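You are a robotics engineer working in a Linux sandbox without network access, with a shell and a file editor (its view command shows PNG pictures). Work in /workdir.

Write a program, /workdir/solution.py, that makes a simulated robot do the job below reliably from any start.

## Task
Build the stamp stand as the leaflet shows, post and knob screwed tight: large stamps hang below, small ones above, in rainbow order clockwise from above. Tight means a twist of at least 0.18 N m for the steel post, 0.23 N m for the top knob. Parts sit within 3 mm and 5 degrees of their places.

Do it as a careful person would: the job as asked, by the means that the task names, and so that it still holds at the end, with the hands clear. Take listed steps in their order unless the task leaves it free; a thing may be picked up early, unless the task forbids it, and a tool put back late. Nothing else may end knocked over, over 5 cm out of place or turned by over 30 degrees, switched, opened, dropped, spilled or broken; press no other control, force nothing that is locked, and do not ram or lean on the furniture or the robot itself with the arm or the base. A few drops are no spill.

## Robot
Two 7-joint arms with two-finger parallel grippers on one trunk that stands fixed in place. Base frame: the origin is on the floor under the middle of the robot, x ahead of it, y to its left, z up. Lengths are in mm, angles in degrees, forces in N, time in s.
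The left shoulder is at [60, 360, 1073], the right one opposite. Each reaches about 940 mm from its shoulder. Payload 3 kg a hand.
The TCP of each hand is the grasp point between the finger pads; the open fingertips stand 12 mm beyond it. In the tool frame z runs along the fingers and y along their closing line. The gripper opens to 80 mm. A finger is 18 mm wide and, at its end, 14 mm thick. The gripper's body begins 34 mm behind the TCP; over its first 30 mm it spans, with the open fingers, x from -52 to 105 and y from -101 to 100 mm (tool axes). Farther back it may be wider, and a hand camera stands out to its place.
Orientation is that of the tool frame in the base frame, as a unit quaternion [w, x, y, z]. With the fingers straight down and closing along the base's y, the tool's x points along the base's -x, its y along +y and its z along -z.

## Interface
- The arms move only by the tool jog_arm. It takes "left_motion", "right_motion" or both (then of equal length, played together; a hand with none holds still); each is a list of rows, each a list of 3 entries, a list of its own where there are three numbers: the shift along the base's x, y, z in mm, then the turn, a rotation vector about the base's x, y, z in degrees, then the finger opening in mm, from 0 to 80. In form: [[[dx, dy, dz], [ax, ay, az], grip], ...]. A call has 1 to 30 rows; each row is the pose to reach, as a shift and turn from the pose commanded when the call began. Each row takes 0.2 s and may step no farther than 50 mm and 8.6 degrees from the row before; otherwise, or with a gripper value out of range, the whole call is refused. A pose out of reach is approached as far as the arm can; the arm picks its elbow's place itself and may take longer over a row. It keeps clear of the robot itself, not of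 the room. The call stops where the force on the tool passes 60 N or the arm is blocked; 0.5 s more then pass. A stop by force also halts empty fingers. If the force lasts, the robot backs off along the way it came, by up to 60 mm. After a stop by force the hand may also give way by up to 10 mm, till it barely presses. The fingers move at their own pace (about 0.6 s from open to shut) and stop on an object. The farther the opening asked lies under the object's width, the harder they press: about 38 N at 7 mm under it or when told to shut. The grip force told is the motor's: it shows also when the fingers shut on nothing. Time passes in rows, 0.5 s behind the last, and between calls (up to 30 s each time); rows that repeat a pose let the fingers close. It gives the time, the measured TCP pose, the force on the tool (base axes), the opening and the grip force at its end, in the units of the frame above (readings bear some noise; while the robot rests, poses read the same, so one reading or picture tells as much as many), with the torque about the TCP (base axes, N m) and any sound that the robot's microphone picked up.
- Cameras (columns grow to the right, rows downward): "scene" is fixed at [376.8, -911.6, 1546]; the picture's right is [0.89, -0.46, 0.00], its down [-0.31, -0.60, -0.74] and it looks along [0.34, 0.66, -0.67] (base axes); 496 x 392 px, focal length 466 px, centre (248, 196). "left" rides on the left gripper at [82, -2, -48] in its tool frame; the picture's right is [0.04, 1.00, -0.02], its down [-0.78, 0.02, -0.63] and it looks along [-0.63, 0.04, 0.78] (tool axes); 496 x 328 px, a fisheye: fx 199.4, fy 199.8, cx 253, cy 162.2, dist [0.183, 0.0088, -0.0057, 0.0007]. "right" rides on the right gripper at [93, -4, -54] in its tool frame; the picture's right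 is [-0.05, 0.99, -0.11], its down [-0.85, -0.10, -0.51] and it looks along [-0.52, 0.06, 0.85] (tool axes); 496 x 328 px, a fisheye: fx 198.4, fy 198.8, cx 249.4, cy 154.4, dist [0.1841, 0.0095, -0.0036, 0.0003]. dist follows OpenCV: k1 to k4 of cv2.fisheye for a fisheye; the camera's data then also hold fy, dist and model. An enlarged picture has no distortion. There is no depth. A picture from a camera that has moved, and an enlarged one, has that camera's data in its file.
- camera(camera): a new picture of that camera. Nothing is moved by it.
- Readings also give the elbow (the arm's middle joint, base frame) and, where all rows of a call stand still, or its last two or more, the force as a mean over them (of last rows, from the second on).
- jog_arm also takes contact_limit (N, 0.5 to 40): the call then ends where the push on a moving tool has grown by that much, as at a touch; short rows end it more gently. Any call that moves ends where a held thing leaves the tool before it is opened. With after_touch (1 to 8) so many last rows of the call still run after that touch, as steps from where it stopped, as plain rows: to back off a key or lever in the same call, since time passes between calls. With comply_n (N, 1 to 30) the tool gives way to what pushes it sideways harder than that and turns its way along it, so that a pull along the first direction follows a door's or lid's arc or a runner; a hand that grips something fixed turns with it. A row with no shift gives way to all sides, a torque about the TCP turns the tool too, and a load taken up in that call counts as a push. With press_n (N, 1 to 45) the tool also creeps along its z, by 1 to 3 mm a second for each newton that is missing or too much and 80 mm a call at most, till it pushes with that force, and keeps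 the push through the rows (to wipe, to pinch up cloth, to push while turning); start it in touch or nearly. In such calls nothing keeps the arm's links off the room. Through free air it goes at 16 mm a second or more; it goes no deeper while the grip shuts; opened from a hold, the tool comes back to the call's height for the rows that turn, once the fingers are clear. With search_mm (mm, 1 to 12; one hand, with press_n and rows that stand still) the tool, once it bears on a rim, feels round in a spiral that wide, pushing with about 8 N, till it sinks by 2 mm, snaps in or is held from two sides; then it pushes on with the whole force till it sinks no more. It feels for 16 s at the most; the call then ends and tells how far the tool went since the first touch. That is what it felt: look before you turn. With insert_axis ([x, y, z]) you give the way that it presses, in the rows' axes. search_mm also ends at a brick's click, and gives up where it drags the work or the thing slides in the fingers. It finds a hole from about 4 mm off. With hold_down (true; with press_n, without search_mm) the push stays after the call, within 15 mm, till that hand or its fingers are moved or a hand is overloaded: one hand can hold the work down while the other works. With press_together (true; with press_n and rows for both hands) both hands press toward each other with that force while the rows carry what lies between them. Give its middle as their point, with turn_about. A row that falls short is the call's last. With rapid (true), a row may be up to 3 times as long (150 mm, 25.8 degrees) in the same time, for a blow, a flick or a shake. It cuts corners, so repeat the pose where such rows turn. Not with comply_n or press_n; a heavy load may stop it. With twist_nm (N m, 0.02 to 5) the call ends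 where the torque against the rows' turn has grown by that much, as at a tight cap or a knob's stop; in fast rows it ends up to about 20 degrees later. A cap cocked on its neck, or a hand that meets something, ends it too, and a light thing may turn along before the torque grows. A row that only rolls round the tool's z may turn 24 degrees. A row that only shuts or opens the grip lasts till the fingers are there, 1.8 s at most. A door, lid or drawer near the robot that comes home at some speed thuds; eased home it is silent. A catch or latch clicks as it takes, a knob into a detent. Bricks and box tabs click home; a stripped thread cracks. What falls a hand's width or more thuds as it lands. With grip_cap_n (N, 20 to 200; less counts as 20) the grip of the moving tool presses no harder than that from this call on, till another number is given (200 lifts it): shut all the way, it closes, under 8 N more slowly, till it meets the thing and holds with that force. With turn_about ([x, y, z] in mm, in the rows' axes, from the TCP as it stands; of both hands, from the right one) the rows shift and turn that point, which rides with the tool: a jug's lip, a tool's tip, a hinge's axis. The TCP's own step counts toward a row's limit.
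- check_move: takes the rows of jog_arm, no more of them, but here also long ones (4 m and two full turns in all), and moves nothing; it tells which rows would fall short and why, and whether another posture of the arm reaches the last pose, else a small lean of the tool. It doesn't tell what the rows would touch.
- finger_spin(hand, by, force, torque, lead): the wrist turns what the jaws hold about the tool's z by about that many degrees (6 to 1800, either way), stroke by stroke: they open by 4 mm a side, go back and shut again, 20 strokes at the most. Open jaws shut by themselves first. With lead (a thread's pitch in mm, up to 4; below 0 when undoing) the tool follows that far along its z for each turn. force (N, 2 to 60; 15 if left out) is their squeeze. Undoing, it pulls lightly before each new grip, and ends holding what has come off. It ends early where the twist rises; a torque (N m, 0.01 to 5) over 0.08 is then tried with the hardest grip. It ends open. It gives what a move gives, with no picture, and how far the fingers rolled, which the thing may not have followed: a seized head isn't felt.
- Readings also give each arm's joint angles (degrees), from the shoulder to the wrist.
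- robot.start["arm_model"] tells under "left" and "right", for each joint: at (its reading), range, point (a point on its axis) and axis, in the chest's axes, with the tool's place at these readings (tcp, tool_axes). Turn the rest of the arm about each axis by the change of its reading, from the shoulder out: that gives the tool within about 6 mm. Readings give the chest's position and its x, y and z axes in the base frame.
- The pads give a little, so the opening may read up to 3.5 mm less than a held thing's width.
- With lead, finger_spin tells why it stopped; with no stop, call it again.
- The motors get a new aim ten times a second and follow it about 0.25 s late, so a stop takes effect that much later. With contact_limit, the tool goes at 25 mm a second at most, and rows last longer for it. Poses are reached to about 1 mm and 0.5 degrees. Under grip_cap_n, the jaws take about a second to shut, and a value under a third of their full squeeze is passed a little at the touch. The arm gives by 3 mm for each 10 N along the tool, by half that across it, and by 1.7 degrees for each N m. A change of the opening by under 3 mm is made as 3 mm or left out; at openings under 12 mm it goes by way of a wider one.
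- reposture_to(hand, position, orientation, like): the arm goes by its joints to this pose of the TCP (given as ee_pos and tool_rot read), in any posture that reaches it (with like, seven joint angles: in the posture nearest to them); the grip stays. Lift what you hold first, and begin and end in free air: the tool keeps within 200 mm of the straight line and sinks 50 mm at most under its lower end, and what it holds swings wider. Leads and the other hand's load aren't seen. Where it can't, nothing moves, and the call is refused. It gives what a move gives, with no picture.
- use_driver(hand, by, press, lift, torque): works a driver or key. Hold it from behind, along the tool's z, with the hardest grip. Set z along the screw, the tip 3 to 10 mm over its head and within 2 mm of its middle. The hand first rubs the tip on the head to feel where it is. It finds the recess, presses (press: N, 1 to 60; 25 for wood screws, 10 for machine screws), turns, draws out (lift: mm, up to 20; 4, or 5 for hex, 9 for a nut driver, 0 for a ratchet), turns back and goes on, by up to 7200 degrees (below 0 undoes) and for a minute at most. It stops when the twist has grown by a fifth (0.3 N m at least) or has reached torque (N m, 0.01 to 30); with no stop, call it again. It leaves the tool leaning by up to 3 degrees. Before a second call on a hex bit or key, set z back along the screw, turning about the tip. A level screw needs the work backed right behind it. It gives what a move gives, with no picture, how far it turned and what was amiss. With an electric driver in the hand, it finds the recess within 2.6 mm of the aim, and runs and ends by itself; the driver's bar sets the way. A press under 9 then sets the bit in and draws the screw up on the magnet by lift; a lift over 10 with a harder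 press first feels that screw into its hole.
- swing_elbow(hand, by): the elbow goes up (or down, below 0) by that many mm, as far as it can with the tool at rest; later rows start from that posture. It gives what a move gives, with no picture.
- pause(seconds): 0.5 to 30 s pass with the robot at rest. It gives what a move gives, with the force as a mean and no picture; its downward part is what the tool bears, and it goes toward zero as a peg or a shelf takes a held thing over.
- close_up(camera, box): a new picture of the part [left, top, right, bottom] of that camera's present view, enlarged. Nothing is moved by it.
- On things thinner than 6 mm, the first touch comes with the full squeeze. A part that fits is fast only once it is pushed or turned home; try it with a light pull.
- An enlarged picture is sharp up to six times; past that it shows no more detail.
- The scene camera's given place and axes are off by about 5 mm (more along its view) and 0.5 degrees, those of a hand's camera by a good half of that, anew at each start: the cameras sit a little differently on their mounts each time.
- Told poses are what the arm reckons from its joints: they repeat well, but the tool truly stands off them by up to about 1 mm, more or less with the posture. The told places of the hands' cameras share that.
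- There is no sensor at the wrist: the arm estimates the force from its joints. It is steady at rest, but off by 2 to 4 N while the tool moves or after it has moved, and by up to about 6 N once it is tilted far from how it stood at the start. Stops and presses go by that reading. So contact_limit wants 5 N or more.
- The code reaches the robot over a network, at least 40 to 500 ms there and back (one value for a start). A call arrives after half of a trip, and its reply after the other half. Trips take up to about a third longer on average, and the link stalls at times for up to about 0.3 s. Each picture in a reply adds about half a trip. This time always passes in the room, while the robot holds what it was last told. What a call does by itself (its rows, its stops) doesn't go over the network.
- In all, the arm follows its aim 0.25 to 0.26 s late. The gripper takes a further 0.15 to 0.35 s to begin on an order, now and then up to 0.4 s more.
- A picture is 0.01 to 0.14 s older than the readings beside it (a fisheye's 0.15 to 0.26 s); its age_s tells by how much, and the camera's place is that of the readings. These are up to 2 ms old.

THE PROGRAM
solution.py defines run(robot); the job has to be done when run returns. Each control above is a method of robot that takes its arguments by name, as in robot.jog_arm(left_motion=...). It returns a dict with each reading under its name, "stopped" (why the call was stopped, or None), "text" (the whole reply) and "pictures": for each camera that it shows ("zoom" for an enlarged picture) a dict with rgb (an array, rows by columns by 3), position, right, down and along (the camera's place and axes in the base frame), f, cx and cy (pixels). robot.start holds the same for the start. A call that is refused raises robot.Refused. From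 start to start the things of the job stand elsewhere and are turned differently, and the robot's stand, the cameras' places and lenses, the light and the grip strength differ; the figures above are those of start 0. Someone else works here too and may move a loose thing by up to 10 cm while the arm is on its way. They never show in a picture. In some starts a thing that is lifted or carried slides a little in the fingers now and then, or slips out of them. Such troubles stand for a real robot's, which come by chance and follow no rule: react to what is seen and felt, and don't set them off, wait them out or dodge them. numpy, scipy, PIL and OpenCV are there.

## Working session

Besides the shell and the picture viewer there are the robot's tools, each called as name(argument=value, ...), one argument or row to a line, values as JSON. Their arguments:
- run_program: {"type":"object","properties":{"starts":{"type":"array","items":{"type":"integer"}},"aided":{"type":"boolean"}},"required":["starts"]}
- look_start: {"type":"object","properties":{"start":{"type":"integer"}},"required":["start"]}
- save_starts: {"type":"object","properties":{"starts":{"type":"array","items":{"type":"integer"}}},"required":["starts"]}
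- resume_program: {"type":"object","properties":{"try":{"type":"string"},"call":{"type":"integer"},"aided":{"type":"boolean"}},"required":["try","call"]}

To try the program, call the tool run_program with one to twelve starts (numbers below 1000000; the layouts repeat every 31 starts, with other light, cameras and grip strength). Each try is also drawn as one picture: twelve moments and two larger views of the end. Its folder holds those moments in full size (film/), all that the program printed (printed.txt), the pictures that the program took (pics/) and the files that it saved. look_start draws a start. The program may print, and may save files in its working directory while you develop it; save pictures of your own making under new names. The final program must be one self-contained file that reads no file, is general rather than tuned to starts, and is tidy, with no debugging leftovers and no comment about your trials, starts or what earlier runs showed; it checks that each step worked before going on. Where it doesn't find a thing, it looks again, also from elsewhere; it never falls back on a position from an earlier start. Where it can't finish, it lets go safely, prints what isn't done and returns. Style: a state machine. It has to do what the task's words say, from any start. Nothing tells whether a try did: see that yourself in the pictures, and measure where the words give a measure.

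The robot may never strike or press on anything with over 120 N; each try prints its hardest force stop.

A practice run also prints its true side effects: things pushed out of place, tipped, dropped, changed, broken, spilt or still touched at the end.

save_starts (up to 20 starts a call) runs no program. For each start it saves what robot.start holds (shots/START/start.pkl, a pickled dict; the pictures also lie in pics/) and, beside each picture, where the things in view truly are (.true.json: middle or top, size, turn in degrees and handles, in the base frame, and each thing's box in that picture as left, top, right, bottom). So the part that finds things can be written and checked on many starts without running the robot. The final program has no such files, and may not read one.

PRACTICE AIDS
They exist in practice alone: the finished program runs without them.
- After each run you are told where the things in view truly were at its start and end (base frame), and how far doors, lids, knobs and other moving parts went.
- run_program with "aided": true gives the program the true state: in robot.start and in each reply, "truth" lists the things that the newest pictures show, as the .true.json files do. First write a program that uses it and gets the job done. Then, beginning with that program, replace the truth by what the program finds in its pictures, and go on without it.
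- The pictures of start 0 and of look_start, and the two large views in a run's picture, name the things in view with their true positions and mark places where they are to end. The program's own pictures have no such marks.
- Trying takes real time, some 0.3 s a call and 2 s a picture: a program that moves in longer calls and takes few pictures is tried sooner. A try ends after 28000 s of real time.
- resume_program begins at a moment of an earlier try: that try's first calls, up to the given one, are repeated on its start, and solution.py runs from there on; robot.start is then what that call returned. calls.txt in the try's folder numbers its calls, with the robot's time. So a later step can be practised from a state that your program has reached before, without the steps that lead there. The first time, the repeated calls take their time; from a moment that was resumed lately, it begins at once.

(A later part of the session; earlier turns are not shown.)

run_program(
  starts=[45,63,64,65,66,67,68,69,70,72,75,77],
  aided=true,
)

```text
start 45: the program ran to its end; ended at 1005 s after 646 calls; force stops 8, the hardest at 93 N; side effects: stamp knob is still touched; stamp large yellow does not stay where it was left; stamp large orange does not stay where it was left; stamp large red does not stay where it was left; picture: runs/025_start45/film.png
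truly, at the start (base frame, mm): stamp stand foot middle [635.0, -51.0, 803.0], turned -67.0 degrees; large slotted disc middle [469.0, 134.0, 758.0], turned 179.0 degrees; large red stamp middle [542.0, -259.0, 785.0], turned -81.0 degrees; large orange stamp middle [848.0, -292.0, 785.0], turned 2.0 degrees; large yellow stamp middle [674.0, -191.0, 785.0], turned -176.0 degrees; large green stamp middle [562.0, -317.0, 785.0], turned -90.0 degrees; large blue stamp middle [466.0, -150.0, 785.0], turned -63.0 degrees; large purple stamp middle [689.0, -321.0, 785.0], turned -122.0 degrees; small slotted disc middle [694.0, -480.0, 758.0], turned -66.0 degrees; small red stamp middle [743.0, -272.0, 785.0], turned -85.0 degrees; small orange stamp middle [594.0, -488.0, 785.0], turned 104.0 degrees; small yellow stamp middle [617.0, -349.0, 785.0], turned 103.0 degrees; small green stamp middle [932.0, -327.0, 785.0], turned 110.0 degrees; small blue stamp middle [518.0, -378.0, 785.0], turned -130.0 degrees; small purple stamp middle [535.0, -195.0, 785.0], turned 26.0 degrees; steel post middle [591.0, 168.0, 815.0], turned -6.0 degrees
truly, at the end (base frame, mm): stamp stand foot middle [365.0, 506.0, 953.0], turned 163.0 degrees; large slotted disc middle [372.0, 504.0, 986.0], turned 30.0 degrees; large red stamp middle [339.0, 452.0, 973.0], turned -24.0 degrees; large orange stamp middle [310.0, 505.0, 981.0], turned -80.0 degrees; large yellow stamp middle [342.0, 557.0, 977.0], turned 66.0 degrees; large green stamp middle [399.0, 555.0, 965.0], turned 133.0 degrees; large blue stamp middle [431.0, 504.0, 957.0], turned -152.0 degrees; large purple stamp middle [397.0, 452.0, 962.0], turned -4.0 degrees; small slotted disc middle [391.0, 500.0, 1079.0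], turned 25.0 degrees; small red stamp middle [743.0, -272.0, 785.0], turned -85.0 degrees; small orange stamp middle [594.0, -488.0, 785.0], turned 104.0 degrees; small yellow stamp middle [617.0, -349.0, 785.0], turned 103.0 degrees; small green stamp middle [932.0, -327.0, 785.0], turned 110.0 degrees; small blue stamp middle [518.0, -378.0, 785.0], turned -130.0 degrees; small purple stamp middle [535.0, -195.0, 785.0], turned 26.0 degrees; steel post middle [384.0, 502.0, 1046.0], turned 44.0 degrees
Giving up: the left arm met something on its way.
Not done: the small yellow stamp isn't on the stand; the small orange stamp isn't on the stand; the small green stamp isn't on the stand; the small blue stamp isn't on the stand; the small red stamp isn't on the stand; the small purple stamp isn't on the stand; the knob isn't on the stand.

start 63: the program ran to its end; ended at 1100 s after 575 calls; force stops 0; side effects: none; picture: runs/025_start63/film.png
truly, at the start (base frame, mm): stamp stand foot middle [610.0, -168.0, 798.0], turned -122.0 degrees; large slotted disc middle [517.0, 55.0, 749.0], turned -77.0 degrees; large red stamp middle [480.0, -417.0, 778.0], turned 72.0 degrees; large orange stamp middle [771.0, -421.0, 778.0], turned -112.0 degrees; large yellow stamp middle [467.0, -234.0, 778.0], turned 45.0 degrees; large green stamp middle [787.0, -512.0, 778.0], turned 14.0 degrees; large blue stamp middle [669.0, -384.0, 778.0], turned -89.0 degrees; large purple stamp middle [602.0, -305.0, 778.0], turned -128.0 degrees; small slotted disc middle [535.0, -589.0, 749.0], turned -159.0 degrees; small red stamp middle [707.0, -571.0, 778.0], turned 144.0 degrees; small orange stamp middle [436.0, -68.0, 778.0], turned -120.0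 degrees; small yellow stamp middle [618.0, -443.0, 778.0], turned 119.0 degrees; small green stamp middle [601.0, -389.0, 778.0], turned -156.0 degrees; small blue stamp middle [442.0, -350.0, 778.0], turned 109.0 degrees; small purple stamp middle [512.0, -299.0, 778.0], turned -160.0 degrees; steel post middle [658.0, 59.0, 810.0], turned -132.0 degrees
truly, at the end (base frame, mm): stamp stand foot middle [610.0, -166.0, 798.0], turned -126.0 degrees; large slotted disc middle [609.0, -167.0, 834.0], turned -111.0 degrees; large red stamp middle [669.0, -190.0, 815.0], turned 110.0 degrees; large orange stamp middle [619.0, -230.0, 815.0], turned -61.0 degrees; large yellow stamp middle [559.0, -208.0, 815.0], turned 60.0 degrees; large green stamp middle [550.0, -145.0, 815.0], turned 5.0 degrees; large blue stamp middle [599.0, -104.0, 815.0], turned -134.0 degrees; large purple stamp middle [660.0, -126.0, 815.0], turned -89.0 degrees; small slotted disc middle [610.0, -167.0, 936.0], turned -111.0 degrees; small red stamp middle [656.0, -185.0, 917.0], turned -44.0 degrees; small orange stamp middle [618.0, -215.0, 917.0], turned -45.0 degrees; small yellow stamp middle [573.0, -198.0, 917.0], turned 171.0 degrees; small green stamp middle [564.0, -150.0, 917.0], turned 172.0 degrees; small blue stamp middle [602.0, -117.0, 917.0], turned 86.0 degrees; small purple stamp middle [650.0, -135.0, 917.0], turned -145.0 degrees; steel post middle [610.0, -166.0, 900.0], turned -136.0 degrees
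The stamp stand is built.

start 64: the program ran to its end; ended at 1159 s after 630 calls; force stops 0; side effects: none; picture: runs/025_start64/film.png
truly, at the start (base frame, mm): stamp stand foot middle [640.0, -47.0, 813.0], turned 119.0 degrees; large slotted disc middle [510.0, 141.0, 764.0], turned -85.0 degrees; large red stamp middle [589.0, -339.0, 793.0], turned 63.0 degrees; large orange stamp middle [626.0, -211.0, 793.0], turned -85.0 degrees; large yellow stamp middle [551.0, -218.0, 793.0], turned -2.0 degrees; large green stamp middle [661.0, -340.0, 793.0], turned 152.0 degrees; large blue stamp middle [763.0, -286.0, 793.0], turned -168.0 degrees; large purple stamp middle [873.0, -277.0, 793.0], turned -120.0 degrees; small slotted disc middle [767.0, -561.0, 764.0], turned 157.0 degrees; small red stamp middle [836.0, -359.0, 793.0], turned 1.0 degrees; small orange stamp middle [555.0, -279.0, 793.0], turned -148.0 degrees; small yellow stamp middle [486.0, -110.0, 793.0], turned -87.0 degrees; small green stamp middle [668.0, -182.0, 793.0], turned -7.0 degrees; small blue stamp middle [551.0, -154.0, 793.0], turned 174.0 degrees; small purple stamp middle [481.0, -27.0, 793.0], turned -89.0 degrees; steel post middle [644.0, 175.0, 825.0], turned 52.0 degrees
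truly, at the end (base frame, mm): stamp stand foot middle [643.0, -51.0, 813.0], turned 176.0 degrees; large slotted disc middle [643.0, -50.0, 849.0], turned -46.0 degrees; large red stamp middle [690.0, -6.0, 830.0], turned -23.0 degrees; large orange stamp middle [705.0, -67.0, 830.0], turned 32.0 degrees; large yellow stamp middle [660.0, -113.0, 830.0], turned -173.0 degrees; large green stamp middle [598.0, -96.0, 830.0], turned -164.0 degrees; large blue stamp middle [582.0, -34.0, 830.0], turned -159.0 degrees; large purple stamp middle [627.0, 13.0, 830.0], turned 152.0 degrees; small slotted disc middle [643.0, -50.0, 951.0], turned -166.0 degrees; small red stamp middle [680.0, -16.0, 933.0], turned 45.0 degrees; small orange stamp middle [692.0, -64.0, 933.0], turned 3.0 degrees; small yellow stamp middle [655.0, -98.0, 933.0], turned -8.0 degrees; small green stamp middle [606.0, -86.0, 933.0], turned -37.0 degrees; small blue stamp middle [595.0, -36.0, 933.0], turned 133.0 degrees; small purple stamp middle [631.0, -3.0, 933.0], turned -129.0 degrees; steel post middle [643.0, -51.0, 915.0], turned -157.0 degrees
The stamp stand is built.

start 65: the program ran to its end; ended at 1147 s after 651 calls; force stops 0; side effects: none; picture: runs/025_start65/film.png
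truly, at the start (base frame, mm): stamp stand foot middle [625.0, -116.0, 811.0], turned 8.0 degrees; large slotted disc middle [497.0, 128.0, 761.0], turned -167.0 degrees; large red stamp middle [476.0, -95.0, 791.0], turned 75.0 degrees; large orange stamp middle [537.0, -535.0, 791.0], turned 11.0 degrees; large yellow stamp middle [673.0, -273.0, 791.0], turned -66.0 degrees; large green stamp middle [551.0, -325.0, 791.0], turned 21.0 degrees; large blue stamp middle [500.0, -171.0, 791.0], turned -85.0 degrees; large purple stamp middle [575.0, -242.0, 791.0], turned 147.0 degrees; small slotted disc middle [706.0, -588.0, 761.0], turned -60.0 degrees; small red stamp middle [710.0, -333.0, 791.0], turned 46.0 degrees; small orange stamp middle [638.0, -393.0, 791.0], turned -126.0 degrees; small yellow stamp middle [633.0, -339.0, 791.0], turned 63.0 degrees; small green stamp middle [762.0, -442.0, 791.0], turned 124.0 degrees; small blue stamp middle [519.0, -275.0, 791.0], turned 20.0 degrees; small purple stamp middle [546.0, -435.0, 791.0], turned -118.0 degrees; steel post middle [629.0, 144.0, 824.0], turned -91.0 degrees
truly, at the end (base frame, mm): stamp stand foot middle [628.0, -119.0, 811.0], turned -29.0 degrees; large slotted disc middle [627.0, -119.0, 848.0], turned 123.0 degrees; large red stamp middle [629.0, -184.0, 829.0], turned 94.0 degrees; large orange stamp middle [572.0, -154.0, 829.0], turned 68.0 degrees; large yellow stamp middle [569.0, -90.0, 829.0], turned -176.0 degrees; large green stamp middle [625.0, -53.0, 829.0], turned -16.0 degrees; large blue stamp middle [682.0, -83.0, 829.0], turned 164.0 degrees; large purple stamp middle [685.0, -147.0, 829.0], turned -120.0 degrees; small slotted disc middle [627.0, -118.0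, 952.0], turned 3.0 degrees; small red stamp middle [630.0, -168.0, 933.0], turned 150.0 degrees; small orange stamp middle [585.0, -146.0, 933.0], turned -57.0 degrees; small yellow stamp middle [582.0, -95.0, 933.0], turned 23.0 degrees; small green stamp middle [625.0, -66.0, 933.0], turned 146.0 degrees; small blue stamp middle [670.0, -89.0, 933.0], turned 54.0 degrees; small purple stamp middle [672.0, -141.0, 933.0], turned 60.0 degrees; steel post middle [628.0, -119.0, 915.0], turned 87.0 degrees
The stamp stand is built.

start 66: the program ran to its end; ended at 1231 s after 690 calls; force stops 0; side effects: none; picture: runs/025_start66/film.png
truly, at the start (base frame, mm): stamp stand foot middle [512.0, -200.0, 806.0], turned -96.0 degrees; large slotted disc middle [404.0, 33.0, 757.0], turned 33.0 degrees; large red stamp middle [436.0, -338.0, 786.0], turned -77.0 degrees; large orange stamp middle [664.0, -464.0, 786.0], turned -28.0 degrees; large yellow stamp middle [362.0, -155.0, 786.0], turned 179.0 degrees; large green stamp middle [376.0, -284.0, 786.0], turned -96.0 degrees; large blue stamp middle [619.0, -524.0, 786.0], turned -95.0 degrees; large purple stamp middle [388.0, -630.0, 786.0], turned -57.0 degrees; small slotted disc middle [553.0, -703.0, 757.0], turned -153.0 degrees; small red stamp middle [508.0, -338.0, 786.0], turned -80.0 degrees; small orange stamp middle [566.0, -84.0, 786.0], turned -3.0 degrees; small yellow stamp middle [389.0, -396.0, 786.0], turned -177.0 degrees; small green stamp middle [477.0, -415.0, 786.0], turned -156.0 degrees; small blue stamp middle [595.0, -308.0, 786.0], turned 137.0 degrees; small purple stamp middle [598.0, -432.0, 786.0], turned -161.0 degrees; steel post middle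 [566.0, 59.0, 819.0], turned -7.0 degrees
truly, at the end (base frame, mm): stamp stand foot middle [512.0, -201.0, 806.0], turned -96.0 degrees; large slotted disc middle [512.0, -202.0, 843.0], turned 16.0 degrees; large red stamp middle [577.0, -217.0, 824.0], turned 15.0 degrees; large orange stamp middle [530.0, -265.0, 824.0], turned 5.0 degrees; large yellow stamp middle [468.0, -249.0, 824.0], turned -125.0 degrees; large green stamp middle [449.0, -186.0, 824.0], turned -122.0 degrees; large blue stamp middle [495.0, -140.0, 824.0], turned -121.0 degrees; large purple stamp middle [557.0, -154.0, 824.0], turned -22.0 degrees; small slotted disc middle [512.0, -202.0, 947.0], turned -104.0 degrees; small red stamp middle [561.0, -214.0, 928.0], turned 46.0 degrees; small orange stamp middle [526.0, -251.0, 928.0], turned -161.0 degrees; small yellow stamp middle [477.0, -237.0, 928.0], turned 107.0 degrees; small green stamp middle [463.0, -188.0, 928.0], turned 147.0 degrees; small blue stamp middle [498.0, -154.0, 928.0], turned 14.0 degrees; small purple stamp middle [548.0, -165.0, 928.0], turned 55.0 degrees; steel post middle [512.0, -201.0, 910.0], turned 15.0 degrees
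The stamp stand is built.

start 67: the program ran to its end; ended at 1197 s after 696 calls; force stops 0; side effects: none; picture: runs/025_start67/film.png
truly, at the start (base frame, mm): stamp stand foot middle [655.0, -62.0, 817.0], turned 91.0 degrees; large slotted disc middle [602.0, 134.0, 768.0], turned -5.0 degrees; large red stamp middle [664.0, -246.0, 797.0], turned -109.0 degrees; large orange stamp middle [737.0, -310.0, 797.0], turned -85.0 degrees; large yellow stamp middle [898.0, -355.0, 797.0], turned 3.0 degrees; large green stamp middle [838.0, -405.0, 797.0], turned 5.0 degrees; large blue stamp middle [655.0, -355.0, 797.0], turned 97.0 degrees; large purple stamp middle [800.0, -176.0, 797.0], turned -46.0 degrees; small slotted disc middle [780.0, -581.0, 768.0], turned -73.0 degrees; small red stamp middle [822.0, -296.0, 797.0], turned -114.0 degrees; small orange stamp middle [732.0, -434.0, 797.0], turned -175.0 degrees; small yellow stamp middle [677.0, -294.0, 797.0], turned -88.0 degrees; small green stamp middle [800.0, -77.0, 797.0], turned 54.0 degrees; small blue stamp middle [599.0, -237.0, 797.0], turned 132.0 degrees; small purple stamp middle [748.0, -241.0, 797.0], turned 101.0 degrees; steel post middle [743.0, 170.0, 829.0], turned 28.0 degrees
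truly, at the end (base frame, mm): stamp stand foot middle [664.0, -61.0, 817.0], turned 20.0 degrees; large slotted disc middle [664.0, -61.0, 853.0], turned -95.0 degrees; large red stamp middle [693.0, -119.0, 835.0], turned -112.0 degrees; large orange stamp middle [628.0, -114.0, 835.0], turned 6.0 degrees; large yellow stamp middle [600.0, -56.0, 835.0], turned -25.0 degrees; large green stamp middle [636.0, -3.0, 835.0], turned -35.0 degrees; large blue stamp middle [700.0, -8.0, 835.0], turned -4.0 degrees; large purple stamp middle [728.0, -66.0, 835.0], turned 58.0 degrees; small slotted disc middle [663.0, -61.0, 956.0], turned 85.0 degrees; small red stamp middle [685.0, -107.0, 937.0], turned -24.0 degrees; small orange stamp middle [636.0, -102.0, 937.0], turned 46.0 degrees; small yellow stamp middle [613.0, -56.0, 937.0], turned -16.0 degrees; small green stamp middle [643.0, -16.0, 937.0], turned -144.0 degrees; small blue stamp middle [693.0, -21.0, 937.0], turned -7.0 degrees; small purple stamp middle [713.0, -64.0, 937.0], turned -73.0 degrees; steel post middle [664.0, -61.0, 919.0], turned -17.0 degrees
The stamp stand is built.

start 68: the program ran to its end; ended at 837 s after 490 calls; force stops 0; side effects: none; picture: runs/025_start68/film.png
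truly, at the start (base frame, mm): stamp stand foot middle [710.0, -58.0, 804.0], turned -93.0 degrees; large slotted disc middle [597.0, 144.0, 757.0], turned -89.0 degrees; large red stamp middle [761.0, -241.0, 785.0], turned -68.0 degrees; large orange stamp middle [938.0, -293.0, 785.0], turned -135.0 degrees; large yellow stamp middle [693.0, -217.0, 785.0], turned -59.0 degrees; large green stamp middle [706.0, -274.0, 785.0], turned 173.0 degrees; large blue stamp middle [824.0, -243.0, 785.0], turned -82.0 degrees; large purple stamp middle [683.0, -376.0, 785.0], turned 130.0 degrees; small slotted disc middle [707.0, -531.0, 757.0], turned 35.0 degrees; small red stamp middle [873.0, -330.0, 785.0], turned -101.0 degrees; small orange stamp middle [609.0, -22.0, 785.0], turned -159.0 degrees; small yellow stamp middle [774.0, -361.0, 785.0], turned 64.0 degrees; small green stamp middle [734.0, 92.0, 785.0], turned 51.0 degrees; small blue stamp middle [582.0, -212.0, 785.0], turned 115.0 degrees; small purple stamp middle [580.0, -101.0, 785.0], turned 39.0 degrees; steel post middle [736.0, 208.0, 816.0], turned 91.0 degrees
truly, at the end (base frame, mm): stamp stand foot middle [710.0, -57.0, 804.0], turned -154.0 degrees; large slotted disc middle [710.0, -57.0, 839.0], turned -170.0 degrees; large red stamp middle [720.0, -119.0, 821.0], turned 7.0 degrees; large orange stamp middle [919.0, -227.0, 766.0], turned -165.0 degrees; large yellow stamp middle [652.0, -36.0, 821.0], turned -175.0 degrees; large green stamp middle [699.0, 4.0, 821.0], turned 117.0 degrees; large blue stamp middle [757.0, -16.0, 821.0], turned -175.0 degrees; large purple stamp middle [767.0, -79.0, 821.0], turned -155.0 degrees; small slotted disc middle [707.0, -531.0,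 757.0], turned 35.0 degrees; small red stamp middle [873.0, -330.0, 785.0], turned -101.0 degrees; small orange stamp middle [609.0, -22.0, 785.0], turned -159.0 degrees; small yellow stamp middle [774.0, -361.0, 785.0], turned 64.0 degrees; small green stamp middle [734.0, 92.0, 785.0], turned 51.0 degrees; small blue stamp middle [582.0, -212.0, 785.0], turned 115.0 degrees; small purple stamp middle [580.0, -101.0, 785.0], turned 39.0 degrees; steel post middle [710.0, -57.0, 902.0], turned -141.0 degrees
Giving up: the large orange stamp can't be gripped.
Not done: the small disc isn't on the stand; the small orange stamp isn't on the stand; the small yellow stamp isn't on the stand; the small red stamp isn't on the stand; the small green stamp isn't on the stand; the small blue stamp isn't on the stand; the small purple stamp isn't on the stand; the knob isn't on the stand; the large orange stamp isn't on the stand.

start 69: the simulator could not run this start; take another

start 70: the program ran to its end; ended at 1124 s after 672 calls; force stops 0; side effects: none; picture: runs/025_start70/film.png
truly, at the start (base frame, mm): stamp stand foot middle [724.0, -110.0, 805.0], turned -63.0 degrees; large slotted disc middle [613.0, 92.0, 756.0], turned -79.0 degrees; large red stamp middle [632.0, -290.0, 785.0], turned -43.0 degrees; large orange stamp middle [940.0, -387.0, 785.0], turned 105.0 degrees; large yellow stamp middle [584.0, -145.0, 785.0], turned 50.0 degrees; large green stamp middle [610.0, -235.0, 785.0], turned 8.0 degrees; large blue stamp middle [770.0, -355.0, 785.0], turned 167.0 degrees; large purple stamp middle [729.0, -258.0, 785.0], turned -104.0 degrees; small slotted disc middle [925.0, -539.0, 756.0], turned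 154.0 degrees; small red stamp middle [655.0, -492.0, 785.0], turned 78.0 degrees; small orange stamp middle [813.0, -289.0, 785.0], turned -67.0 degrees; small yellow stamp middle [825.0, -244.0, 785.0], turned 50.0 degrees; small green stamp middle [595.0, -376.0, 785.0], turned 3.0 degrees; small blue stamp middle [613.0, -436.0, 785.0], turned -69.0 degrees; small purple stamp middle [766.0, -445.0, 785.0], turned -13.0 degrees; steel post middle [738.0, 184.0, 817.0], turned 41.0 degrees
truly, at the end (base frame, mm): stamp stand foot middle [719.0, -103.0, 805.0], turned -62.0 degrees; large slotted disc middle [719.0, -102.0, 840.0], turned -111.0 degrees; large red stamp middle [777.0, -126.0, 822.0], turned 151.0 degrees; large orange stamp middle [729.0, -165.0, 822.0], turned 144.0 degrees; large yellow stamp middle [671.0, -142.0, 822.0], turned 53.0 degrees; large green stamp middle [660.0, -80.0, 822.0], turned 46.0 degrees; large blue stamp middle [710.0, -39.0, 822.0], turned 107.0 degrees; large purple stamp middle [768.0, -63.0, 822.0], turned 67.0 degrees; small slotted disc middle [720.0, -103.0, 941.0], turned -112.0 degrees; small red stamp middle [765.0, -120.0, 922.0], turned -124.0 degrees; small orange stamp middle [728.0, -152.0, 922.0], turned 152.0 degrees; small yellow stamp middle [681.0, -133.0, 922.0], turned 52.0 degrees; small green stamp middle [675.0, -85.0, 922.0], turned -6.0 degrees; small blue stamp middle [714.0, -55.0, 922.0], turned -125.0 degrees; small purple stamp middle [758.0, -73.0, 922.0], turned -155.0 degrees; steel post middle [719.0, -103.0, 905.0], turned 141.0 degrees
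The stamp stand is built.

start 72: the program ran to its end; ended at 1166 s after 616 calls; force stops 0; side effects: none; picture: runs/025_start72/film.png
truly, at the start (base frame, mm): stamp stand foot middle [794.0, 122.0, 799.0], turned -79.0 degrees; large slotted disc middle [677.0, 360.0, 753.0], turned -94.0 degrees; large red stamp middle [711.0, -37.0, 781.0], turned 63.0 degrees; large orange stamp middle [944.0, -219.0, 781.0], turned 151.0 degrees; large yellow stamp middle [630.0, -233.0, 781.0], turned 31.0 degrees; large green stamp middle [693.0, 71.0, 781.0], turned 168.0 degrees; large blue stamp middle [805.0, -89.0, 781.0], turned -16.0 degrees; large purple stamp middle [817.0, 1.0, 781.0], turned -101.0 degrees; small slotted disc middle [753.0, -280.0, 753.0], turned -169.0 degrees; small red stamp middle [853.0, -290.0, 781.0], turned -161.0 degrees; small orange stamp middle [747.0, -146.0, 781.0], turned 80.0 degrees; small yellow stamp middle [619.0, -24.0, 781.0], turned 52.0 degrees; small green stamp middle [610.0, 209.0, 781.0], turned -122.0 degrees; small blue stamp middle [614.0, 68.0, 781.0], turned 172.0 degrees; small purple stamp middle [824.0, -148.0, 781.0], turned -128.0 degrees; steel post middle [817.0, 349.0, 811.0], turned 115.0 degrees
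truly, at the end (base frame, mm): stamp stand foot middle [794.0, 119.0, 799.0], turned 164.0 degrees; large slotted disc middle [794.0, 119.0, 833.0], turned 117.0 degrees; large red stamp middle [792.0, 59.0, 816.0], turned 138.0 degrees; large orange stamp middle [740.0, 90.0, 816.0], turned 157.0 degrees; large yellow stamp middle [742.0, 150.0, 816.0], turned -12.0 degrees; large green stamp middle [795.0, 178.0, 816.0], turned 101.0 degrees; large blue stamp middle [847.0, 147.0, 816.0], turned -145.0 degrees; large purple stamp middle [846.0, 87.0, 816.0], turned -12.0 degrees; small slotted disc middle [794.0, 120.0, 928.0], turned 57.0 degrees; small red stamp middle [792.0, 73.0, 911.0], turned -97.0 degrees; small orange stamp middle [752.0, 98.0, 911.0], turned 167.0 degrees; small yellow stamp middle [754.0, 145.0, 911.0], turned 31.0 degrees; small green stamp middle [797.0, 167.0, 911.0], turned -179.0 degrees; small blue stamp middle [835.0, 140.0, 911.0], turned -101.0 degrees; small purple stamp middle [833.0, 94.0, 911.0], turned -5.0 degrees; steel post middle [794.0, 119.0, 894.0], turned 145.0 degrees
The stamp stand is built.

start 75: the program ran to its end; ended at 1178 s after 619 calls; force stops 0; side effects: none; picture: runs/025_start75/film.png
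truly, at the start (base frame, mm): stamp stand foot middle [649.0, -198.0, 793.0], turned -74.0 degrees; large slotted disc middle [559.0, 39.0, 750.0], turned -73.0 degrees; large red stamp middle [539.0, -161.0, 776.0], turned -142.0 degrees; large orange stamp middle [601.0, -456.0, 776.0], turned 1.0 degrees; large yellow stamp middle [512.0, -551.0, 776.0], turned -70.0 degrees; large green stamp middle [542.0, -368.0, 776.0], turned 34.0 degrees; large blue stamp middle [684.0, -433.0, 776.0], turned -91.0 degrees; large purple stamp middle [791.0, -500.0, 776.0], turned -23.0 degrees; small slotted disc middle [676.0, -667.0, 750.0], turned 130.0 degrees; small red stamp middle [492.0, -419.0, 776.0], turned 46.0 degrees; small orange stamp middle [585.0, -536.0, 776.0], turned 162.0 degrees; small yellow stamp middle [662.0, -349.0, 776.0], turned -29.0 degrees; small green stamp middle [477.0, -232.0, 776.0], turned 80.0 degrees; small blue stamp middle [653.0, -526.0, 776.0], turned 77.0 degrees; small purple stamp middle [705.0, -302.0, 776.0], turned -73.0 degrees; steel post middle [695.0, 48.0, 804.0], turned 148.0 degrees
truly, at the end (base frame, mm): stamp stand foot middle [654.0, -199.0, 793.0], turned -147.0 degrees; large slotted disc middle [654.0, -200.0, 825.0], turned 178.0 degrees; large red stamp middle [653.0, -257.0, 809.0], turned 175.0 degrees; large orange stamp middle [604.0, -226.0, 809.0], turned 18.0 degrees; large yellow stamp middle [606.0, -170.0, 809.0], turned -86.0 degrees; large green stamp middle [656.0, -141.0, 809.0], turned -57.0 degrees; large blue stamp middle [705.0, -172.0, 809.0], turned -168.0 degrees; large purple stamp middle [703.0, -231.0, 809.0], turned -30.0 degrees; small slotted disc middle [653.0, -199.0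, 916.0], turned 170.0 degrees; small red stamp middle [645.0, -242.0, 899.0], turned 151.0 degrees; small orange stamp middle [611.0, -214.0, 899.0], turned -165.0 degrees; small yellow stamp middle [619.0, -172.0, 899.0], turned -152.0 degrees; small green stamp middle [661.0, -157.0, 899.0], turned -7.0 degrees; small blue stamp middle [695.0, -184.0, 899.0], turned 98.0 degrees; small purple stamp middle [687.0, -228.0, 899.0], turned -4.0 degrees; steel post middle [654.0, -199.0, 884.0], turned 55.0 degrees
Not done: the small disc is off its place.

start 77: the program ran to its end; ended at 1201 s after 677 calls; force stops 0; side effects: none; picture: runs/025_start77/film.png
truly, at the start (base frame, mm): stamp stand foot middle [709.0, -42.0, 805.0], turned -82.0 degrees; large slotted disc middle [608.0, 174.0, 758.0], turned -86.0 degrees; large red stamp middle [707.0, -377.0, 786.0], turned -55.0 degrees; large orange stamp middle [641.0, -297.0, 786.0], turned -95.0 degrees; large yellow stamp middle [593.0, -52.0, 786.0], turned -129.0 degrees; large green stamp middle [834.0, -306.0, 786.0], turned -102.0 degrees; large blue stamp middle [801.0, -220.0, 786.0], turned -96.0 degrees; large purple stamp middle [746.0, -224.0, 786.0], turned -95.0 degrees; small slotted disc middle [819.0, -507.0, 758.0], turned 30.0 degrees; small red stamp middle [881.0, -255.0, 786.0], turned -64.0 degrees; small orange stamp middle [612.0, -99.0, 786.0], turned -25.0 degrees; small yellow stamp middle [625.0, -184.0, 786.0], turned -175.0 degrees; small green stamp middle [582.0, 18.0, 786.0], turned 125.0 degrees; small blue stamp middle [725.0, -149.0, 786.0], turned 152.0 degrees; small purple stamp middle [719.0, -312.0, 786.0], turned 104.0 degrees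; steel post middle [747.0, 177.0, 817.0], turned 147.0 degrees
truly, at the end (base frame, mm): stamp stand foot middle [707.0, -42.0, 805.0], turned -22.0 degrees; large slotted disc middle [706.0, -42.0, 839.0], turned -45.0 degrees; large red stamp middle [751.0, 1.0, 822.0], turned 111.0 degrees; large orange stamp middle [765.0, -59.0, 822.0], turned -169.0 degrees; large yellow stamp middle [722.0, -101.0, 822.0], turned -71.0 degrees; large green stamp middle [663.0, -85.0, 822.0], turned -80.0 degrees; large blue stamp middle [646.0, -25.0, 822.0], turned -68.0 degrees; large purple stamp middle [690.0, 18.0, 822.0], turned -169.0 degrees; small slotted disc middle [707.0, -42.0, 937.0], turned 15.0 degrees; small red stamp middle [740.0, -9.0, 919.0], turned 173.0 degrees; small orange stamp middle [754.0, -53.0, 919.0], turned 154.0 degrees; small yellow stamp middle [720.0, -87.0, 919.0], turned -93.0 degrees; small green stamp middle [674.0, -75.0, 919.0], turned -155.0 degrees; small blue stamp middle [662.0, -29.0, 919.0], turned 53.0 degrees; small purple stamp middle [695.0, 4.0, 919.0], turned 30.0 degrees; steel post middle [707.0, -42.0, 902.0], turned 63.0 degrees
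The stamp stand is built.
```

```bash
cd /workdir/dev && cat /tmp/fks.out; cat lg tr; ./tr '025*' | cut -c1-220 | head -60
```

```text
0 12 ok 28s DROP Lpurple, !right hand lost its hold x2, turn x2, SHIFT, relay Sred x2, DROP Sred, relay Lpurple
2 0 FAIL 210s DROP post x3, !left hand lost its hold x2, relay post x3, !right hand lost its hold x2, turn, DROP Lgreen, relay Lgreen, !small green stamp can't be gripped x20
3 1 ok 26s DROP Lred, !right hand lost its hold x2, relay Lred, relay Sgreen, DROP Sred, relay Sred
4 10 ok 28s relay knob x2, DROP Lgreen, !left hand lost its hold x2, turn x3, relay Lgreen, DROP knob
5 4 ok 30s DROP Lred, !right hand lost its hold, SHIFT, relay Sorange, relay Sgreen, relay Lred, turn, DROP knob, !left hand lost its hold
6 5 ok 25s relay Sorange, repost, relay knob, turn x2, DROP Lyellow, !right hand lost its hold x2, relay Lyellow, DROP Spurple, relay Spurple
7 7 ok 51s relay knob, DROP Lgreen, !right hand lost its hold, turn, relay Lgreen
8 8 ok 64s turn x2, DROP Sblue, !right hand lost its hold
10 2 ok 35s turn, DROP Lyellow, !right hand lost its hold, SHIFT, relay Lyellow
12 3 ok 31s DROP Lgreen, !right hand lost its hold x4, turn x2, relay Spurple, relay Lgreen, DROP Syellow x3, SHIFT, relay Syellow x2
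13 0 ok 32s DROP Lorange, !right hand lost its hold, turn x3, relay Lorange
14 1 ok 93s DROP Lred, !right hand lost its hold x5, DROP Lorange, DROP Lyellow, DROP Lpurple, relay Lpurple, relay Lyellow, relay Lorange, relay Sgreen, relay Lred, relay Syellow, DROP Spurple, relay Spurple, turn
16 4 ok 27s DROP post, !left hand lost its hold x2, DROP Syellow, relay Syellow
17 5 ok 25s relay Sred x2, repost, DROP Lpurple, !right hand lost its hold x3, relay Sgreen x3, relay Sblue, relay Lpurple, DROP Sgreen x2
18 7 ok 29s relay knob, DROP Lorange, !right hand lost its hold x4, relay Lred x2, turn x2, DROP Lred x2, relay Sblue, DROP Sgreen, relay Sgreen
19 8 ok 22s relay knob, DROP Lpurple, !right hand lost its hold, turn x2, relay Lpurple
20 14 ok 24s DROP post, !left hand lost its hold, relay post, turn x2
21 2 ok 37s relay Sblue, DROP Lpurple x2, !right hand lost its hold, turn x3, relay Lpurple x2, !left hand lost its hold
22 12 ok 51s DROP Sred, !right hand lost its hold, relay Sred, turn
ok: 23 of 24
#!/bin/bash
# lg run from to [all]
awk -v a=$2 -v b=$3 '$1>=a && $1<=b' /workdir/runs/$1/log.txt | { [ -n "$4" ] && cat || grep -v '     \. '; } | sed -e 's/; the c.*//' -e 's/\.0\([],)]\)/\1/g' -e "s/np.float64//;s/('contact_limit', /(cl /;s/ (left hand)//;s/ (right hand)//;s/the force on the tool changed by as much as was asked/force/;s/the torque grew by the amount asked/twist/;s/  */ /g;s/, /,/g;s/'//g" | cut -c1-${W:-210}
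#!/bin/bash
# tr RUNPATTERN : compact list of troubles, adjusts, relays
for d in /workdir/runs/$1; do echo "== $(basename $d) $(tail -1 $d/log.txt | sed 's/  */ /g')"; grep -E 'TROUBLE|ADJUST|SET_DOWN|SEARCH|CRASH|MOVE_STAND|search_mm|reposture' $d/log.txt | sed -e 's/TROUBLE Trouble//;s/ (stopped in row [0-9]* ([a-z]* hand)//;s/; the comm.*//;s/[()"]//g' -e "s/'//g;s/the //g;s/ stamp//g;s/ right$//;s/ left$//;s/large /L/g;s/small /S/g" | awk '{n=$1; $1="";$2=""; sub(/^ +/,""); if($0~/search_mm/)$0="search_mm"; if($0=="SEARCH None")next; if(!($0 in c))o[k++]=$0; c[$0]=c[$0] " " n} END{for(i=0;i<k;i++) printf "%s:%s | ", substr(o[i],1,70), substr(c[o[i]],1,40); print ""}'; done
== 025_start45  646 1005 END cpu 67
SET_DOWN knob: 83 533 581 590 599 608 617 626 635 640 | SEARCH knob: 93 | SEARCH Lgreen: 244 | MOVE_STAND Lred: 288 | SEARCH Lred: 330 | fingers didnt close on knob: 411 424 437 450 463 476 489 502 515 | search_mm: 566 5
== 025_start63  575 1100 END cpu 45
search_mm: 115 | SET_DOWN knob: 340 | 
== 025_start64  630 1158 END cpu 55
search_mm: 116 | ADJUST Lgreen: 185 | MOVE_STAND Lred: 219 | MOVE_STAND Lpurple: 300 | ADJUST Lred: 355 | ADJUST Spurple: 599 | ADJUST Sgreen: 613 | 
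== 025_start65  651 1147 END cpu 51
search_mm: 96 416 | ADJUST Lred: 230 | ADJUST Lblue: 284 | MOVE_STAND Lorange: 298 | ADJUST Sorange: 621 | ADJUST Syellow: 635 | 
== 025_start66  690 1231 END cpu 50
SET_DOWN Sblue: 91 | right hand lost its hold: 252 477 | SEARCH Lorange: 255 | SEARCH Sgreen: 480 | ADJUST Spurple: 545 | SET_DOWN Sgreen: 592 | things have moved near Sred: 604 | SEARCH Sred: 606 | ADJUST Sred: 673 | 
== 025_start67  696 1197 END cpu 49
SET_DOWN Sgreen: 83 | SET_DOWN knob: 103 | search_mm: 134 415 | MOVE_STAND Lpurple: 283 | ADJUST Lorange: 343 | right hand lost its hold: 548 | SEARCH Syellow: 551 | MOVE_STAND Syellow: 595 | ADJUST Syellow: 639 | ADJUST
== 025_start68  490 837 END cpu 64
search_mm: 95 | right hand lost its hold: 211 | SEARCH Lorange: 214 | MOVE_STAND Lred: 218 239 | things have moved near Lpurple: 308 332 356 380 | SEARCH Lpurple: 311 335 359 383 | Lorange cant be gripped: 419 425 431 43
== 025_start69  466 828 FOUND knob 0.28 True [1018.4 -172.1 766.9] [0.3 0.9 0.4] 
SET_DOWN knob: 82 | search_mm: 137 | ADJUST Lblue: 261 | MOVE_STAND Lpurple: 275 | right hand lost its hold: 384 | SEARCH knob: 387 | 
== 025_start70  672 1124 END cpu 45
SET_DOWN knob: 82 | ADJUST Lgreen: 221 | ADJUST Lblue: 275 | MOVE_STAND Lpurple: 309 | SET_DOWN Sdisc: 395 | search_mm: 448 | MOVE_STAND Syellow: 617 | 
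== 025_start72  616 1166 END cpu 49
search_mm: 115 353 | MOVE_STAND Lpurple: 249 | SET_DOWN knob: 371 | MOVE_STAND Sgreen: 519 | 
== 025_start75  619 1178 END cpu 50
SET_DOWN Spurple: 91 | ADJUST Lblue: 227 | MOVE_STAND Lorange: 301 | ADJUST Lgreen: 353 | 
== 025_start77  677 1201 END cpu 54
search_mm: 96 431 | MOVE_STAND Lyellow: 230 | ADJUST Lpurple: 273 | ADJUST Lblue: 342 | ADJUST Lred: 356 | ADJUST Lyellow: 370 | MOVE_STAND Syellow: 606 | ADJUST Sorange: 659 | 
```

```bash
cd /workdir/dev && W=200 ./lg 025_start45 76 100 a | head -50; echo ....; W=200 ./lg 025_start45 398 416 a; echo ...;  W=170 ./lg 025_start45 520 600 | head -70
```

```text
 77 114 stand foot True 1.00 el 0.56 moved [ 0.9 -0.1 1.5] 0.0 err [-0.2 1.7 1.2] tilt 0 yaw -67.0
 78 117 . r 8 (cl 10) [529.6,-53.5,797.1] F [-1.3,-0.3,1.3] Mz -0.02 gap 43.1 0.1 q [-87 -55 119 119 67 51 -41] 
 80 118 stand foot True 1.00 el 0.45 moved [-0. -0. -0.] 0.0 err [-0.2 1.6 1.1] tilt 0 yaw -67.0
 81 120 . r 5 (cl 10) [529,-53.1,772.1] F [0.2,-0.5,1.4] Mz 0.02 gap 43.1 0.1 q [-89 -57 122 117 69 50 -42] 
 82 122 . r 1 [529,-53,772.1] F [0.6,-0.4,1.6] Mz 0.02 gap 28.8 67.4 q [-89 -57 122 117 69 50 -42] 
 83 124 . r 5 [529.2,-52.9,811.8] F [-0.4,-0.1,-1.3] Mz 0.03 gap 28.8 67.3 q [-86 -54 118 119 65 53 -40] 
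 83 124 DELIVER knob right
 83 124 SET_DOWN knob right
 85 125 . r 2 [491.8,-48.7,812.4] F [-0.3,-0.6,0] Mz 0.02 gap 28.8 67.7 q [-79 -51 117 125 66 50 -39] 
 86 127 . r 8 (cl 6) [491.9,-47.4,774.9] F [-0.2,-1.3,0.3] Mz 0.04 gap 28.8 67.4 q [-83 -55 122 123 70 48 -41] 
 87 129 ! r 5 (cl 5) [492.4,-47.5,771.8] F [-0.6,-0.3,1.6] Mz 0.02 gap 28.8 67.4 q [-83 -55 122 123 71 48 -42] stopped in row 5: force; the 
 88 130 . r 1 [492.4,-47.5,771.8] F [-0.6,-0.3,1.4] Mz 0.02 gap 40.9 0.0 q [-83 -55 122 123 71 48 -42] 
 89 132 . r 6 [492.3,-48.1,831.7] F [0.3,0.5,-0.5] Mz -0.05 gap 40.9 0.0 q [-78 -50 114 126 64 51 -38] 
 91 133 stand foot True 1.00 el 0.50 moved [ 0.1 0.3 -0.1] 0.0 err [-0.2 1.9 1. ] tilt 0 yaw -67.0
 91 133 LOST knob 0.28 False [492.2 -47.5 750.1] [0. 0. 1.] 
 91 133 FOUND knob 0.83 True [475.4 -23.3 759.1] [ 0.6 -0.7 0.4] 
 93 136 stand foot True 0.99 el 0.50 moved [-0. -0. 0.1] 0.0 err [-0.2 1.9 1.1] tilt 0 yaw -67.0
 93 136 CHOOSE knob right
 93 136 SEARCH knob right
 95 138 . r 6 [427.1,-75.6,991] F [1.2,-0.1,-1] Mz 0.01 gap 40.9 0.0 q [-44 -42 78 137 47 63 -34] 
 99 143 . r 12 [516.1,-95.8,990.2] F [-0.9,-0.5,0.3] Mz 0.03 gap 40.9 0.0 q [ -69 -18 96 128 23 53 -104] 
....
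 398 670 . r 6 [632.8,-54.8,1002.3] F [-1.4,1.1,-1.2] Mz -0.05 gap 39.4 0.1 q [-92 -64 93 96 64 85 -13] 
 398 670 CHECK small disc right
 400 671 placed small disc True 0.96 off [0. 0. 1.4] 0.6 err [0.6 0.1 0.7] tilt 0 yaw -37.0 dyaw 0.9
 400 671 CHOOSE small disc right
 400 671 plan turn 0 None cpu 0.0
 400 671 FETCH knob right
 402 675 . r 14 [399.4,-499.5,1114.7] F [-0.6,2.6,0.4] Mz 0.1 gap 39.4 0.0 q [-85 -56 48 142 39 84 -58] 
 404 680 . l 16 [470.6,-18.6,824.3] F [-0.3,-0.4,0.5] Mz 0.04 gap 32.9 0.0 q [ 28 25 12 134 -10 7 -5] 
 406 681 stand foot True 0.92 el 0.36 moved [0. 0. 0.] 0.0 err [ 0.6 -0.9 0.9] tilt 0 yaw 97.0
 407 683 . l 8 (cl 10) [475.3,-24.7,789] F [-1.6,0.8,0.7] Mz 0.16 gap 32.9 0.1 q [ 31 30 9 131 -12 4 -3] 
 410 687 . l 5 (cl 10) [479.2,-29.9,765.9] F [-2.1,0.6,1] Mz 0.17 gap 32.9 0.0 q [ 33 35 8 129 -12 2 -2] 
 411 688 . l 1 [479.3,-29.7,766] F [-1.4,-0.6,0.2] Mz 0.2 gap 28.8 67.4 q [ 32 35 8 129 -12 3 -3] 
 411 688 TROUBLE Trouble("the fingers didnt close on the knob")
 411 688 RECOVER knob left
 412 689 . l 1 [479.3,-29.7,766] F [-1.7,-0.7,0.1] Mz 0.21 gap 42.8 0.1 q [ 32 35 8 129 -12 3 -3] 
 413 691 . l 7 [470.3,-17.1,824] F [-1.6,0.5,0.2] Mz -0.07 gap 42.8 0.0 q [ 28 24 12 135 -11 7 -4] 
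 415 692 stand foot True 0.94 el 0.36 moved [0. 0. 0.] 0.0 err [ 0.6 -0.9 0.9] tilt 0 yaw 97.0
 415 692 CHOOSE knob left
 415 692 plan turn 0 None cpu 0.0
 415 692 FETCH knob left
...
 533 834 hold knob 1.00 tcp shift [-0.2 0.6 0.2] rot [-0. 1. 0.] 
 533 834 DELIVER knob right
 533 834 SET_DOWN knob right
 537 842 ! r 5 (cl 5) [426.6,-40.7,765.3] F [0.7,1.3,0.8] Mz 0.14 gap 29.4 68.4 q [-71 -68 112 123 72 70 -38] stopped in row 5: force; the 
 541 846 CHOOSE knob right
 541 846 plan turn 0 (knob,left,-43,-96,(6.5)) cpu 0.0
 541 846 FETCH knob right
 544 851 CHECK left hand would fall short: row 12,13,14,15,16,17,18 (row 12: the arm would meet the other arm; short by 35.0 mm and 9.0 degrees; another posture of the ar
 559 872 hold knob 0.94 tcp shift [-1.1 -0.3 1.3] rot [0. 8. 0.] 
 559 872 DELIVER knob left
 559 872 MOUNT knob left
 563 880 hold knob 0.96 tcp shift [-0. -0.1 0.1] rot [ 0. 0.8 -0. ] 
 563 880 way [array([630.6,-51.6,989.1]),array([630.6,-51.6,960.3])]
 565 883 ! l 9 (cl 6) [630.8,-51.8,973.5] F [-1.9,-0.8,0.5] Mz 0.2 gap 29.1 67.7 q [ -6 33 41 107 -132 15 115] stopped in row 4: force
 566 900 ! l 4 (press_n,8) (search_mm,5) (insert_axis,[0,0,-1]) [630.5,-47.4,971.3] F [-4.5,-10.3,7.7] Mz 0.21 gap 29.1 68.2 q [ -8 34 43 107 -133 14 116] the left tool w
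 567 901 ! l 6 (cl 6) [629.8,-49.8,970.5] F [-0.6,-4.4,-0.6] Mz 0.06 gap 29.1 68.7 q [ -8 34 43 107 -133 15 114] stopped in row 3: force
 567 901 TROUBLE Trouble("the knob didnt go onto its stud")
 567 901 RECOVER knob left
 570 904 hold knob 0.95 tcp shift [-0.3 0. 0.3] rot [-0. 3.9 -0. ] 
 570 904 CHOOSE knob left
 570 904 DELIVER knob left
 570 904 MOUNT knob left
 574 907 hold knob 0.86 tcp shift [ 0.1 0.1 -0.1] rot [-0. -0.9 -0. ] 
 574 907 way [array([630.3,-51.6,989. ]),array([630.3,-51.6,960.2])]
 576 910 ! l 9 (cl 6) [631.4,-51.4,973.7] F [-2.2,-1.5,-0.5] Mz 0.21 gap 29.1 68.3 q [ -22 44 61 110 -136 26 105] stopped in row 4: force
 577 927 ! l 4 (press_n,8) (search_mm,5) (insert_axis,[0,0,-1]) [631.4,-51.5,970.8] F [-2.7,7.1,6.7] Mz 0.35 gap 28.8 68.7 q [ -22 45 61 110 -135 26 104] the left tool we
 578 928 ! l 6 (cl 6) [631.9,-49.8,970.3] F [-1.8,4.4,0.1] Mz 0.1 gap 28.8 68.6 q [ -23 46 62 110 -136 26 104] stopped in row 2: force
 578 928 TROUBLE Trouble("the knob didnt go onto its stud")
 578 928 RECOVER knob left
 581 931 hold knob 0.44 tcp shift [-2.2 -0.1 -1.6] rot [ -0. -19.6 -0. ] 
 581 931 CHOOSE knob left
 581 931 DELIVER knob left
 581 931 SET_DOWN knob left
 583 935 ! l 14 [416.5,-72.3,977.3] F [-0.4,-2,-21.9] Mz 0.08 gap 29.1 67.5 q [-36 29 83 136 -72 25 53] stopped in row 11: the force on the tool passed its limit at 90 N 
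 584 937 ! l 7 [472.1,-64.5,988.2] F [-1.4,1,-20.5] Mz 0.1 gap 29.1 68.1 q [-33 28 76 131 -78 23 59] stops so far: 1,the hardest at 90 N
 584 937 TROUBLE Bump(the left arm met something on its way)
 584 937 RECOVER knob left
 586 938 hold knob 0.91 tcp shift [2.4 0.2 2.5] rot [-0. 7.9 0. ] 
 586 938 stand small disc False 0.22 el 0.22 moved [0. 0. 0.] -7.5 err [159.6 11.1 -17.3] tilt 3 yaw -47.0 dyaw 10.9
 586 938 stand small disc False 0.24 el 0.22 moved [126.1 -1. 0. ] 7.5 err [159.6 11.1 -17.3] tilt 3 yaw -47.0 dyaw 10.9
 586 938 stand small disc False 0.37 el 0.22 moved [ -1.3 234.7 0. ] 27.0 err [159.6 11.1 -17.3] tilt 3 yaw -47.0 dyaw 10.9
 586 938 stand small disc False 0.41 el 0.22 moved [-33.1 419.4 0. ] -13.5 err [159.6 11.1 -17.3] tilt 3 yaw -47.0 dyaw 10.9
 586 938 stand small disc False 0.20 el 0.22 moved [-83.1 43.2 0. ] 0.0 err [159.6 11.1 -17.3] tilt 3 yaw -47.0 dyaw 10.9
 586 938 stand small disc False 0.00 el 0.22 moved [-214.9 695.6 0. ] 30.0 err [159.6 11.1 -17.3] tilt 3 yaw -47.0 dyaw 10.9
 586 938 stand small disc False 0.23 el 0.22 moved [ 80. 174.9 0. ] -6.0 err [159.6 11.1 -17.3] tilt 3 yaw -47.0 dyaw 10.9
 586 938 LOST small purple stamp 0.00 False [ 537.3 -196. 750.1] [0. 0. 1.] err [ 2.3 -1. -0.2] tilt 0 yaw 26.0
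 586 938 CHOOSE knob left
 586 938 DELIVER knob left
 588 942 ! l 7 [577.7,-12.9,990.4] F [-0.5,0.3,-20] Mz 0.04 gap 29.1 68.5 q [-22 45 72 102 -46 69 28] stops so far: 1,the hardest at 90 N
 590 943 hold knob 0.23 tcp shift [-0.2 0.9 -0.6] rot [ 0. 1.2 -0. ] 
 590 943 stand small disc False 0.12 el 0.59 moved [0. 0. 0.] 7.5 err [ 60.6 -46.9 -20.3] tilt 8 yaw -38.0 dyaw 1.9
 590 943 stand small disc False 0.00 el 0.59 moved [-1.3 -1. 0. ] -3.0 err [ 60.6 -46.9 -20.3] tilt 8 yaw -38.0 dyaw 1.9
 590 943 stand small disc False 0.12 el 0.59 moved [ 87.9 -64.7 0. ] 4.5 err [ 60.6 -46.9 -20.3] tilt 8 yaw -38.0 dyaw 1.9
 590 943 stand small disc False 0.10 el 0.59 moved [-52.2 69.1 0. ] 25.5 err [ 60.6 -46.9 -20.3] tilt 8 yaw -38.0 dyaw 1.9
 590 943 stand small disc False 0.10 el 0.59 moved [67.4 93.3 0. ] -12.0 err [ 60.6 -46.9 -20.3] tilt 8 yaw -38.0 dyaw 1.9
 590 943 stand small disc False 0.22 el 0.59 moved [ 48.6 -107.4 0. ] 25.5 err [ 60.6 -46.9 -20.3] tilt 8 yaw -38.0 dyaw 1.9
 590 943 stand small disc False 0.00 el 0.59 moved [-33. 168.6 0. ] -22.5 err [ 60.6 -46.9 -20.3] tilt 8 yaw -38.0 dyaw 1.9
 590 943 FOUND small purple stamp 0.11 True [ 535.4 -196.4 750.1] [0. 0. 1.] err [ 0.4 -1.4 -0.2] tilt 0 yaw 26.0
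 590 943 SET_DOWN knob left
 592 947 ! l 7 [545.8,-22.8,973.5] F [-1.1,2.1,-15.8] Mz -0.03 gap 28.8 68.1 q [-26 41 73 112 -50 58 31] stopped in row 4: the force on the tool passed its limit at 69 N 
 593 949 ! l 5 [576.6,-12.9,988.9] F [-2.7,0.5,-19.9] Mz -0.04 gap 28.8 68.2 q [-22 43 71 102 -45 67 28] stops so far: 2,the hardest at 90 N
 593 949 TROUBLE Bump(the left arm met something on its way)
 593 949 RECOVER knob left
 595 950 hold knob 0.35 tcp shift [-0.9 -0.3 -0.9] rot [ 0. -9.2 -0. ] 
 595 950 stand small disc False 0.17 el 0.58 moved [0. 0. 0.] 7.5 err [ 60.6 -44.9 -18.3] tilt 7 yaw -32.0 dyaw -4.1
 595 950 stand small disc False 0.18 el 0.58 moved [ 87.9 -64.7 0. ] 13.5 err [ 60.6 -44.9 -18.3] tilt 7 yaw -32.0 dyaw -4.1
 595 950 stand small disc False 0.00 el 0.58 moved [-14. -1. 0.] -12.0 err [ 60.6 -44.9 -18.3] tilt 7 yaw -32.0 dyaw -4.1
 595 950 stand small disc False 0.19 el 0.58 moved [ 11.5 -96.5 0. ] 21.0 err [ 60.6 -44.9 -18.3] tilt 7 yaw -32.0 dyaw -4.1
 595 950 stand small disc False 0.07 el 0.58 moved [ 61.1 112.2 0. ] 78.0 err [ 60.6 -44.9 -18.3] tilt 7 yaw -32.0 dyaw -4.1
 595 950 stand small disc False 0.16 el 0.58 moved [ 98.8 -38.4 0. ] 13.5 err [ 60.6 -44.9 -18.3] tilt 7 yaw -32.0 dyaw -4.1
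```

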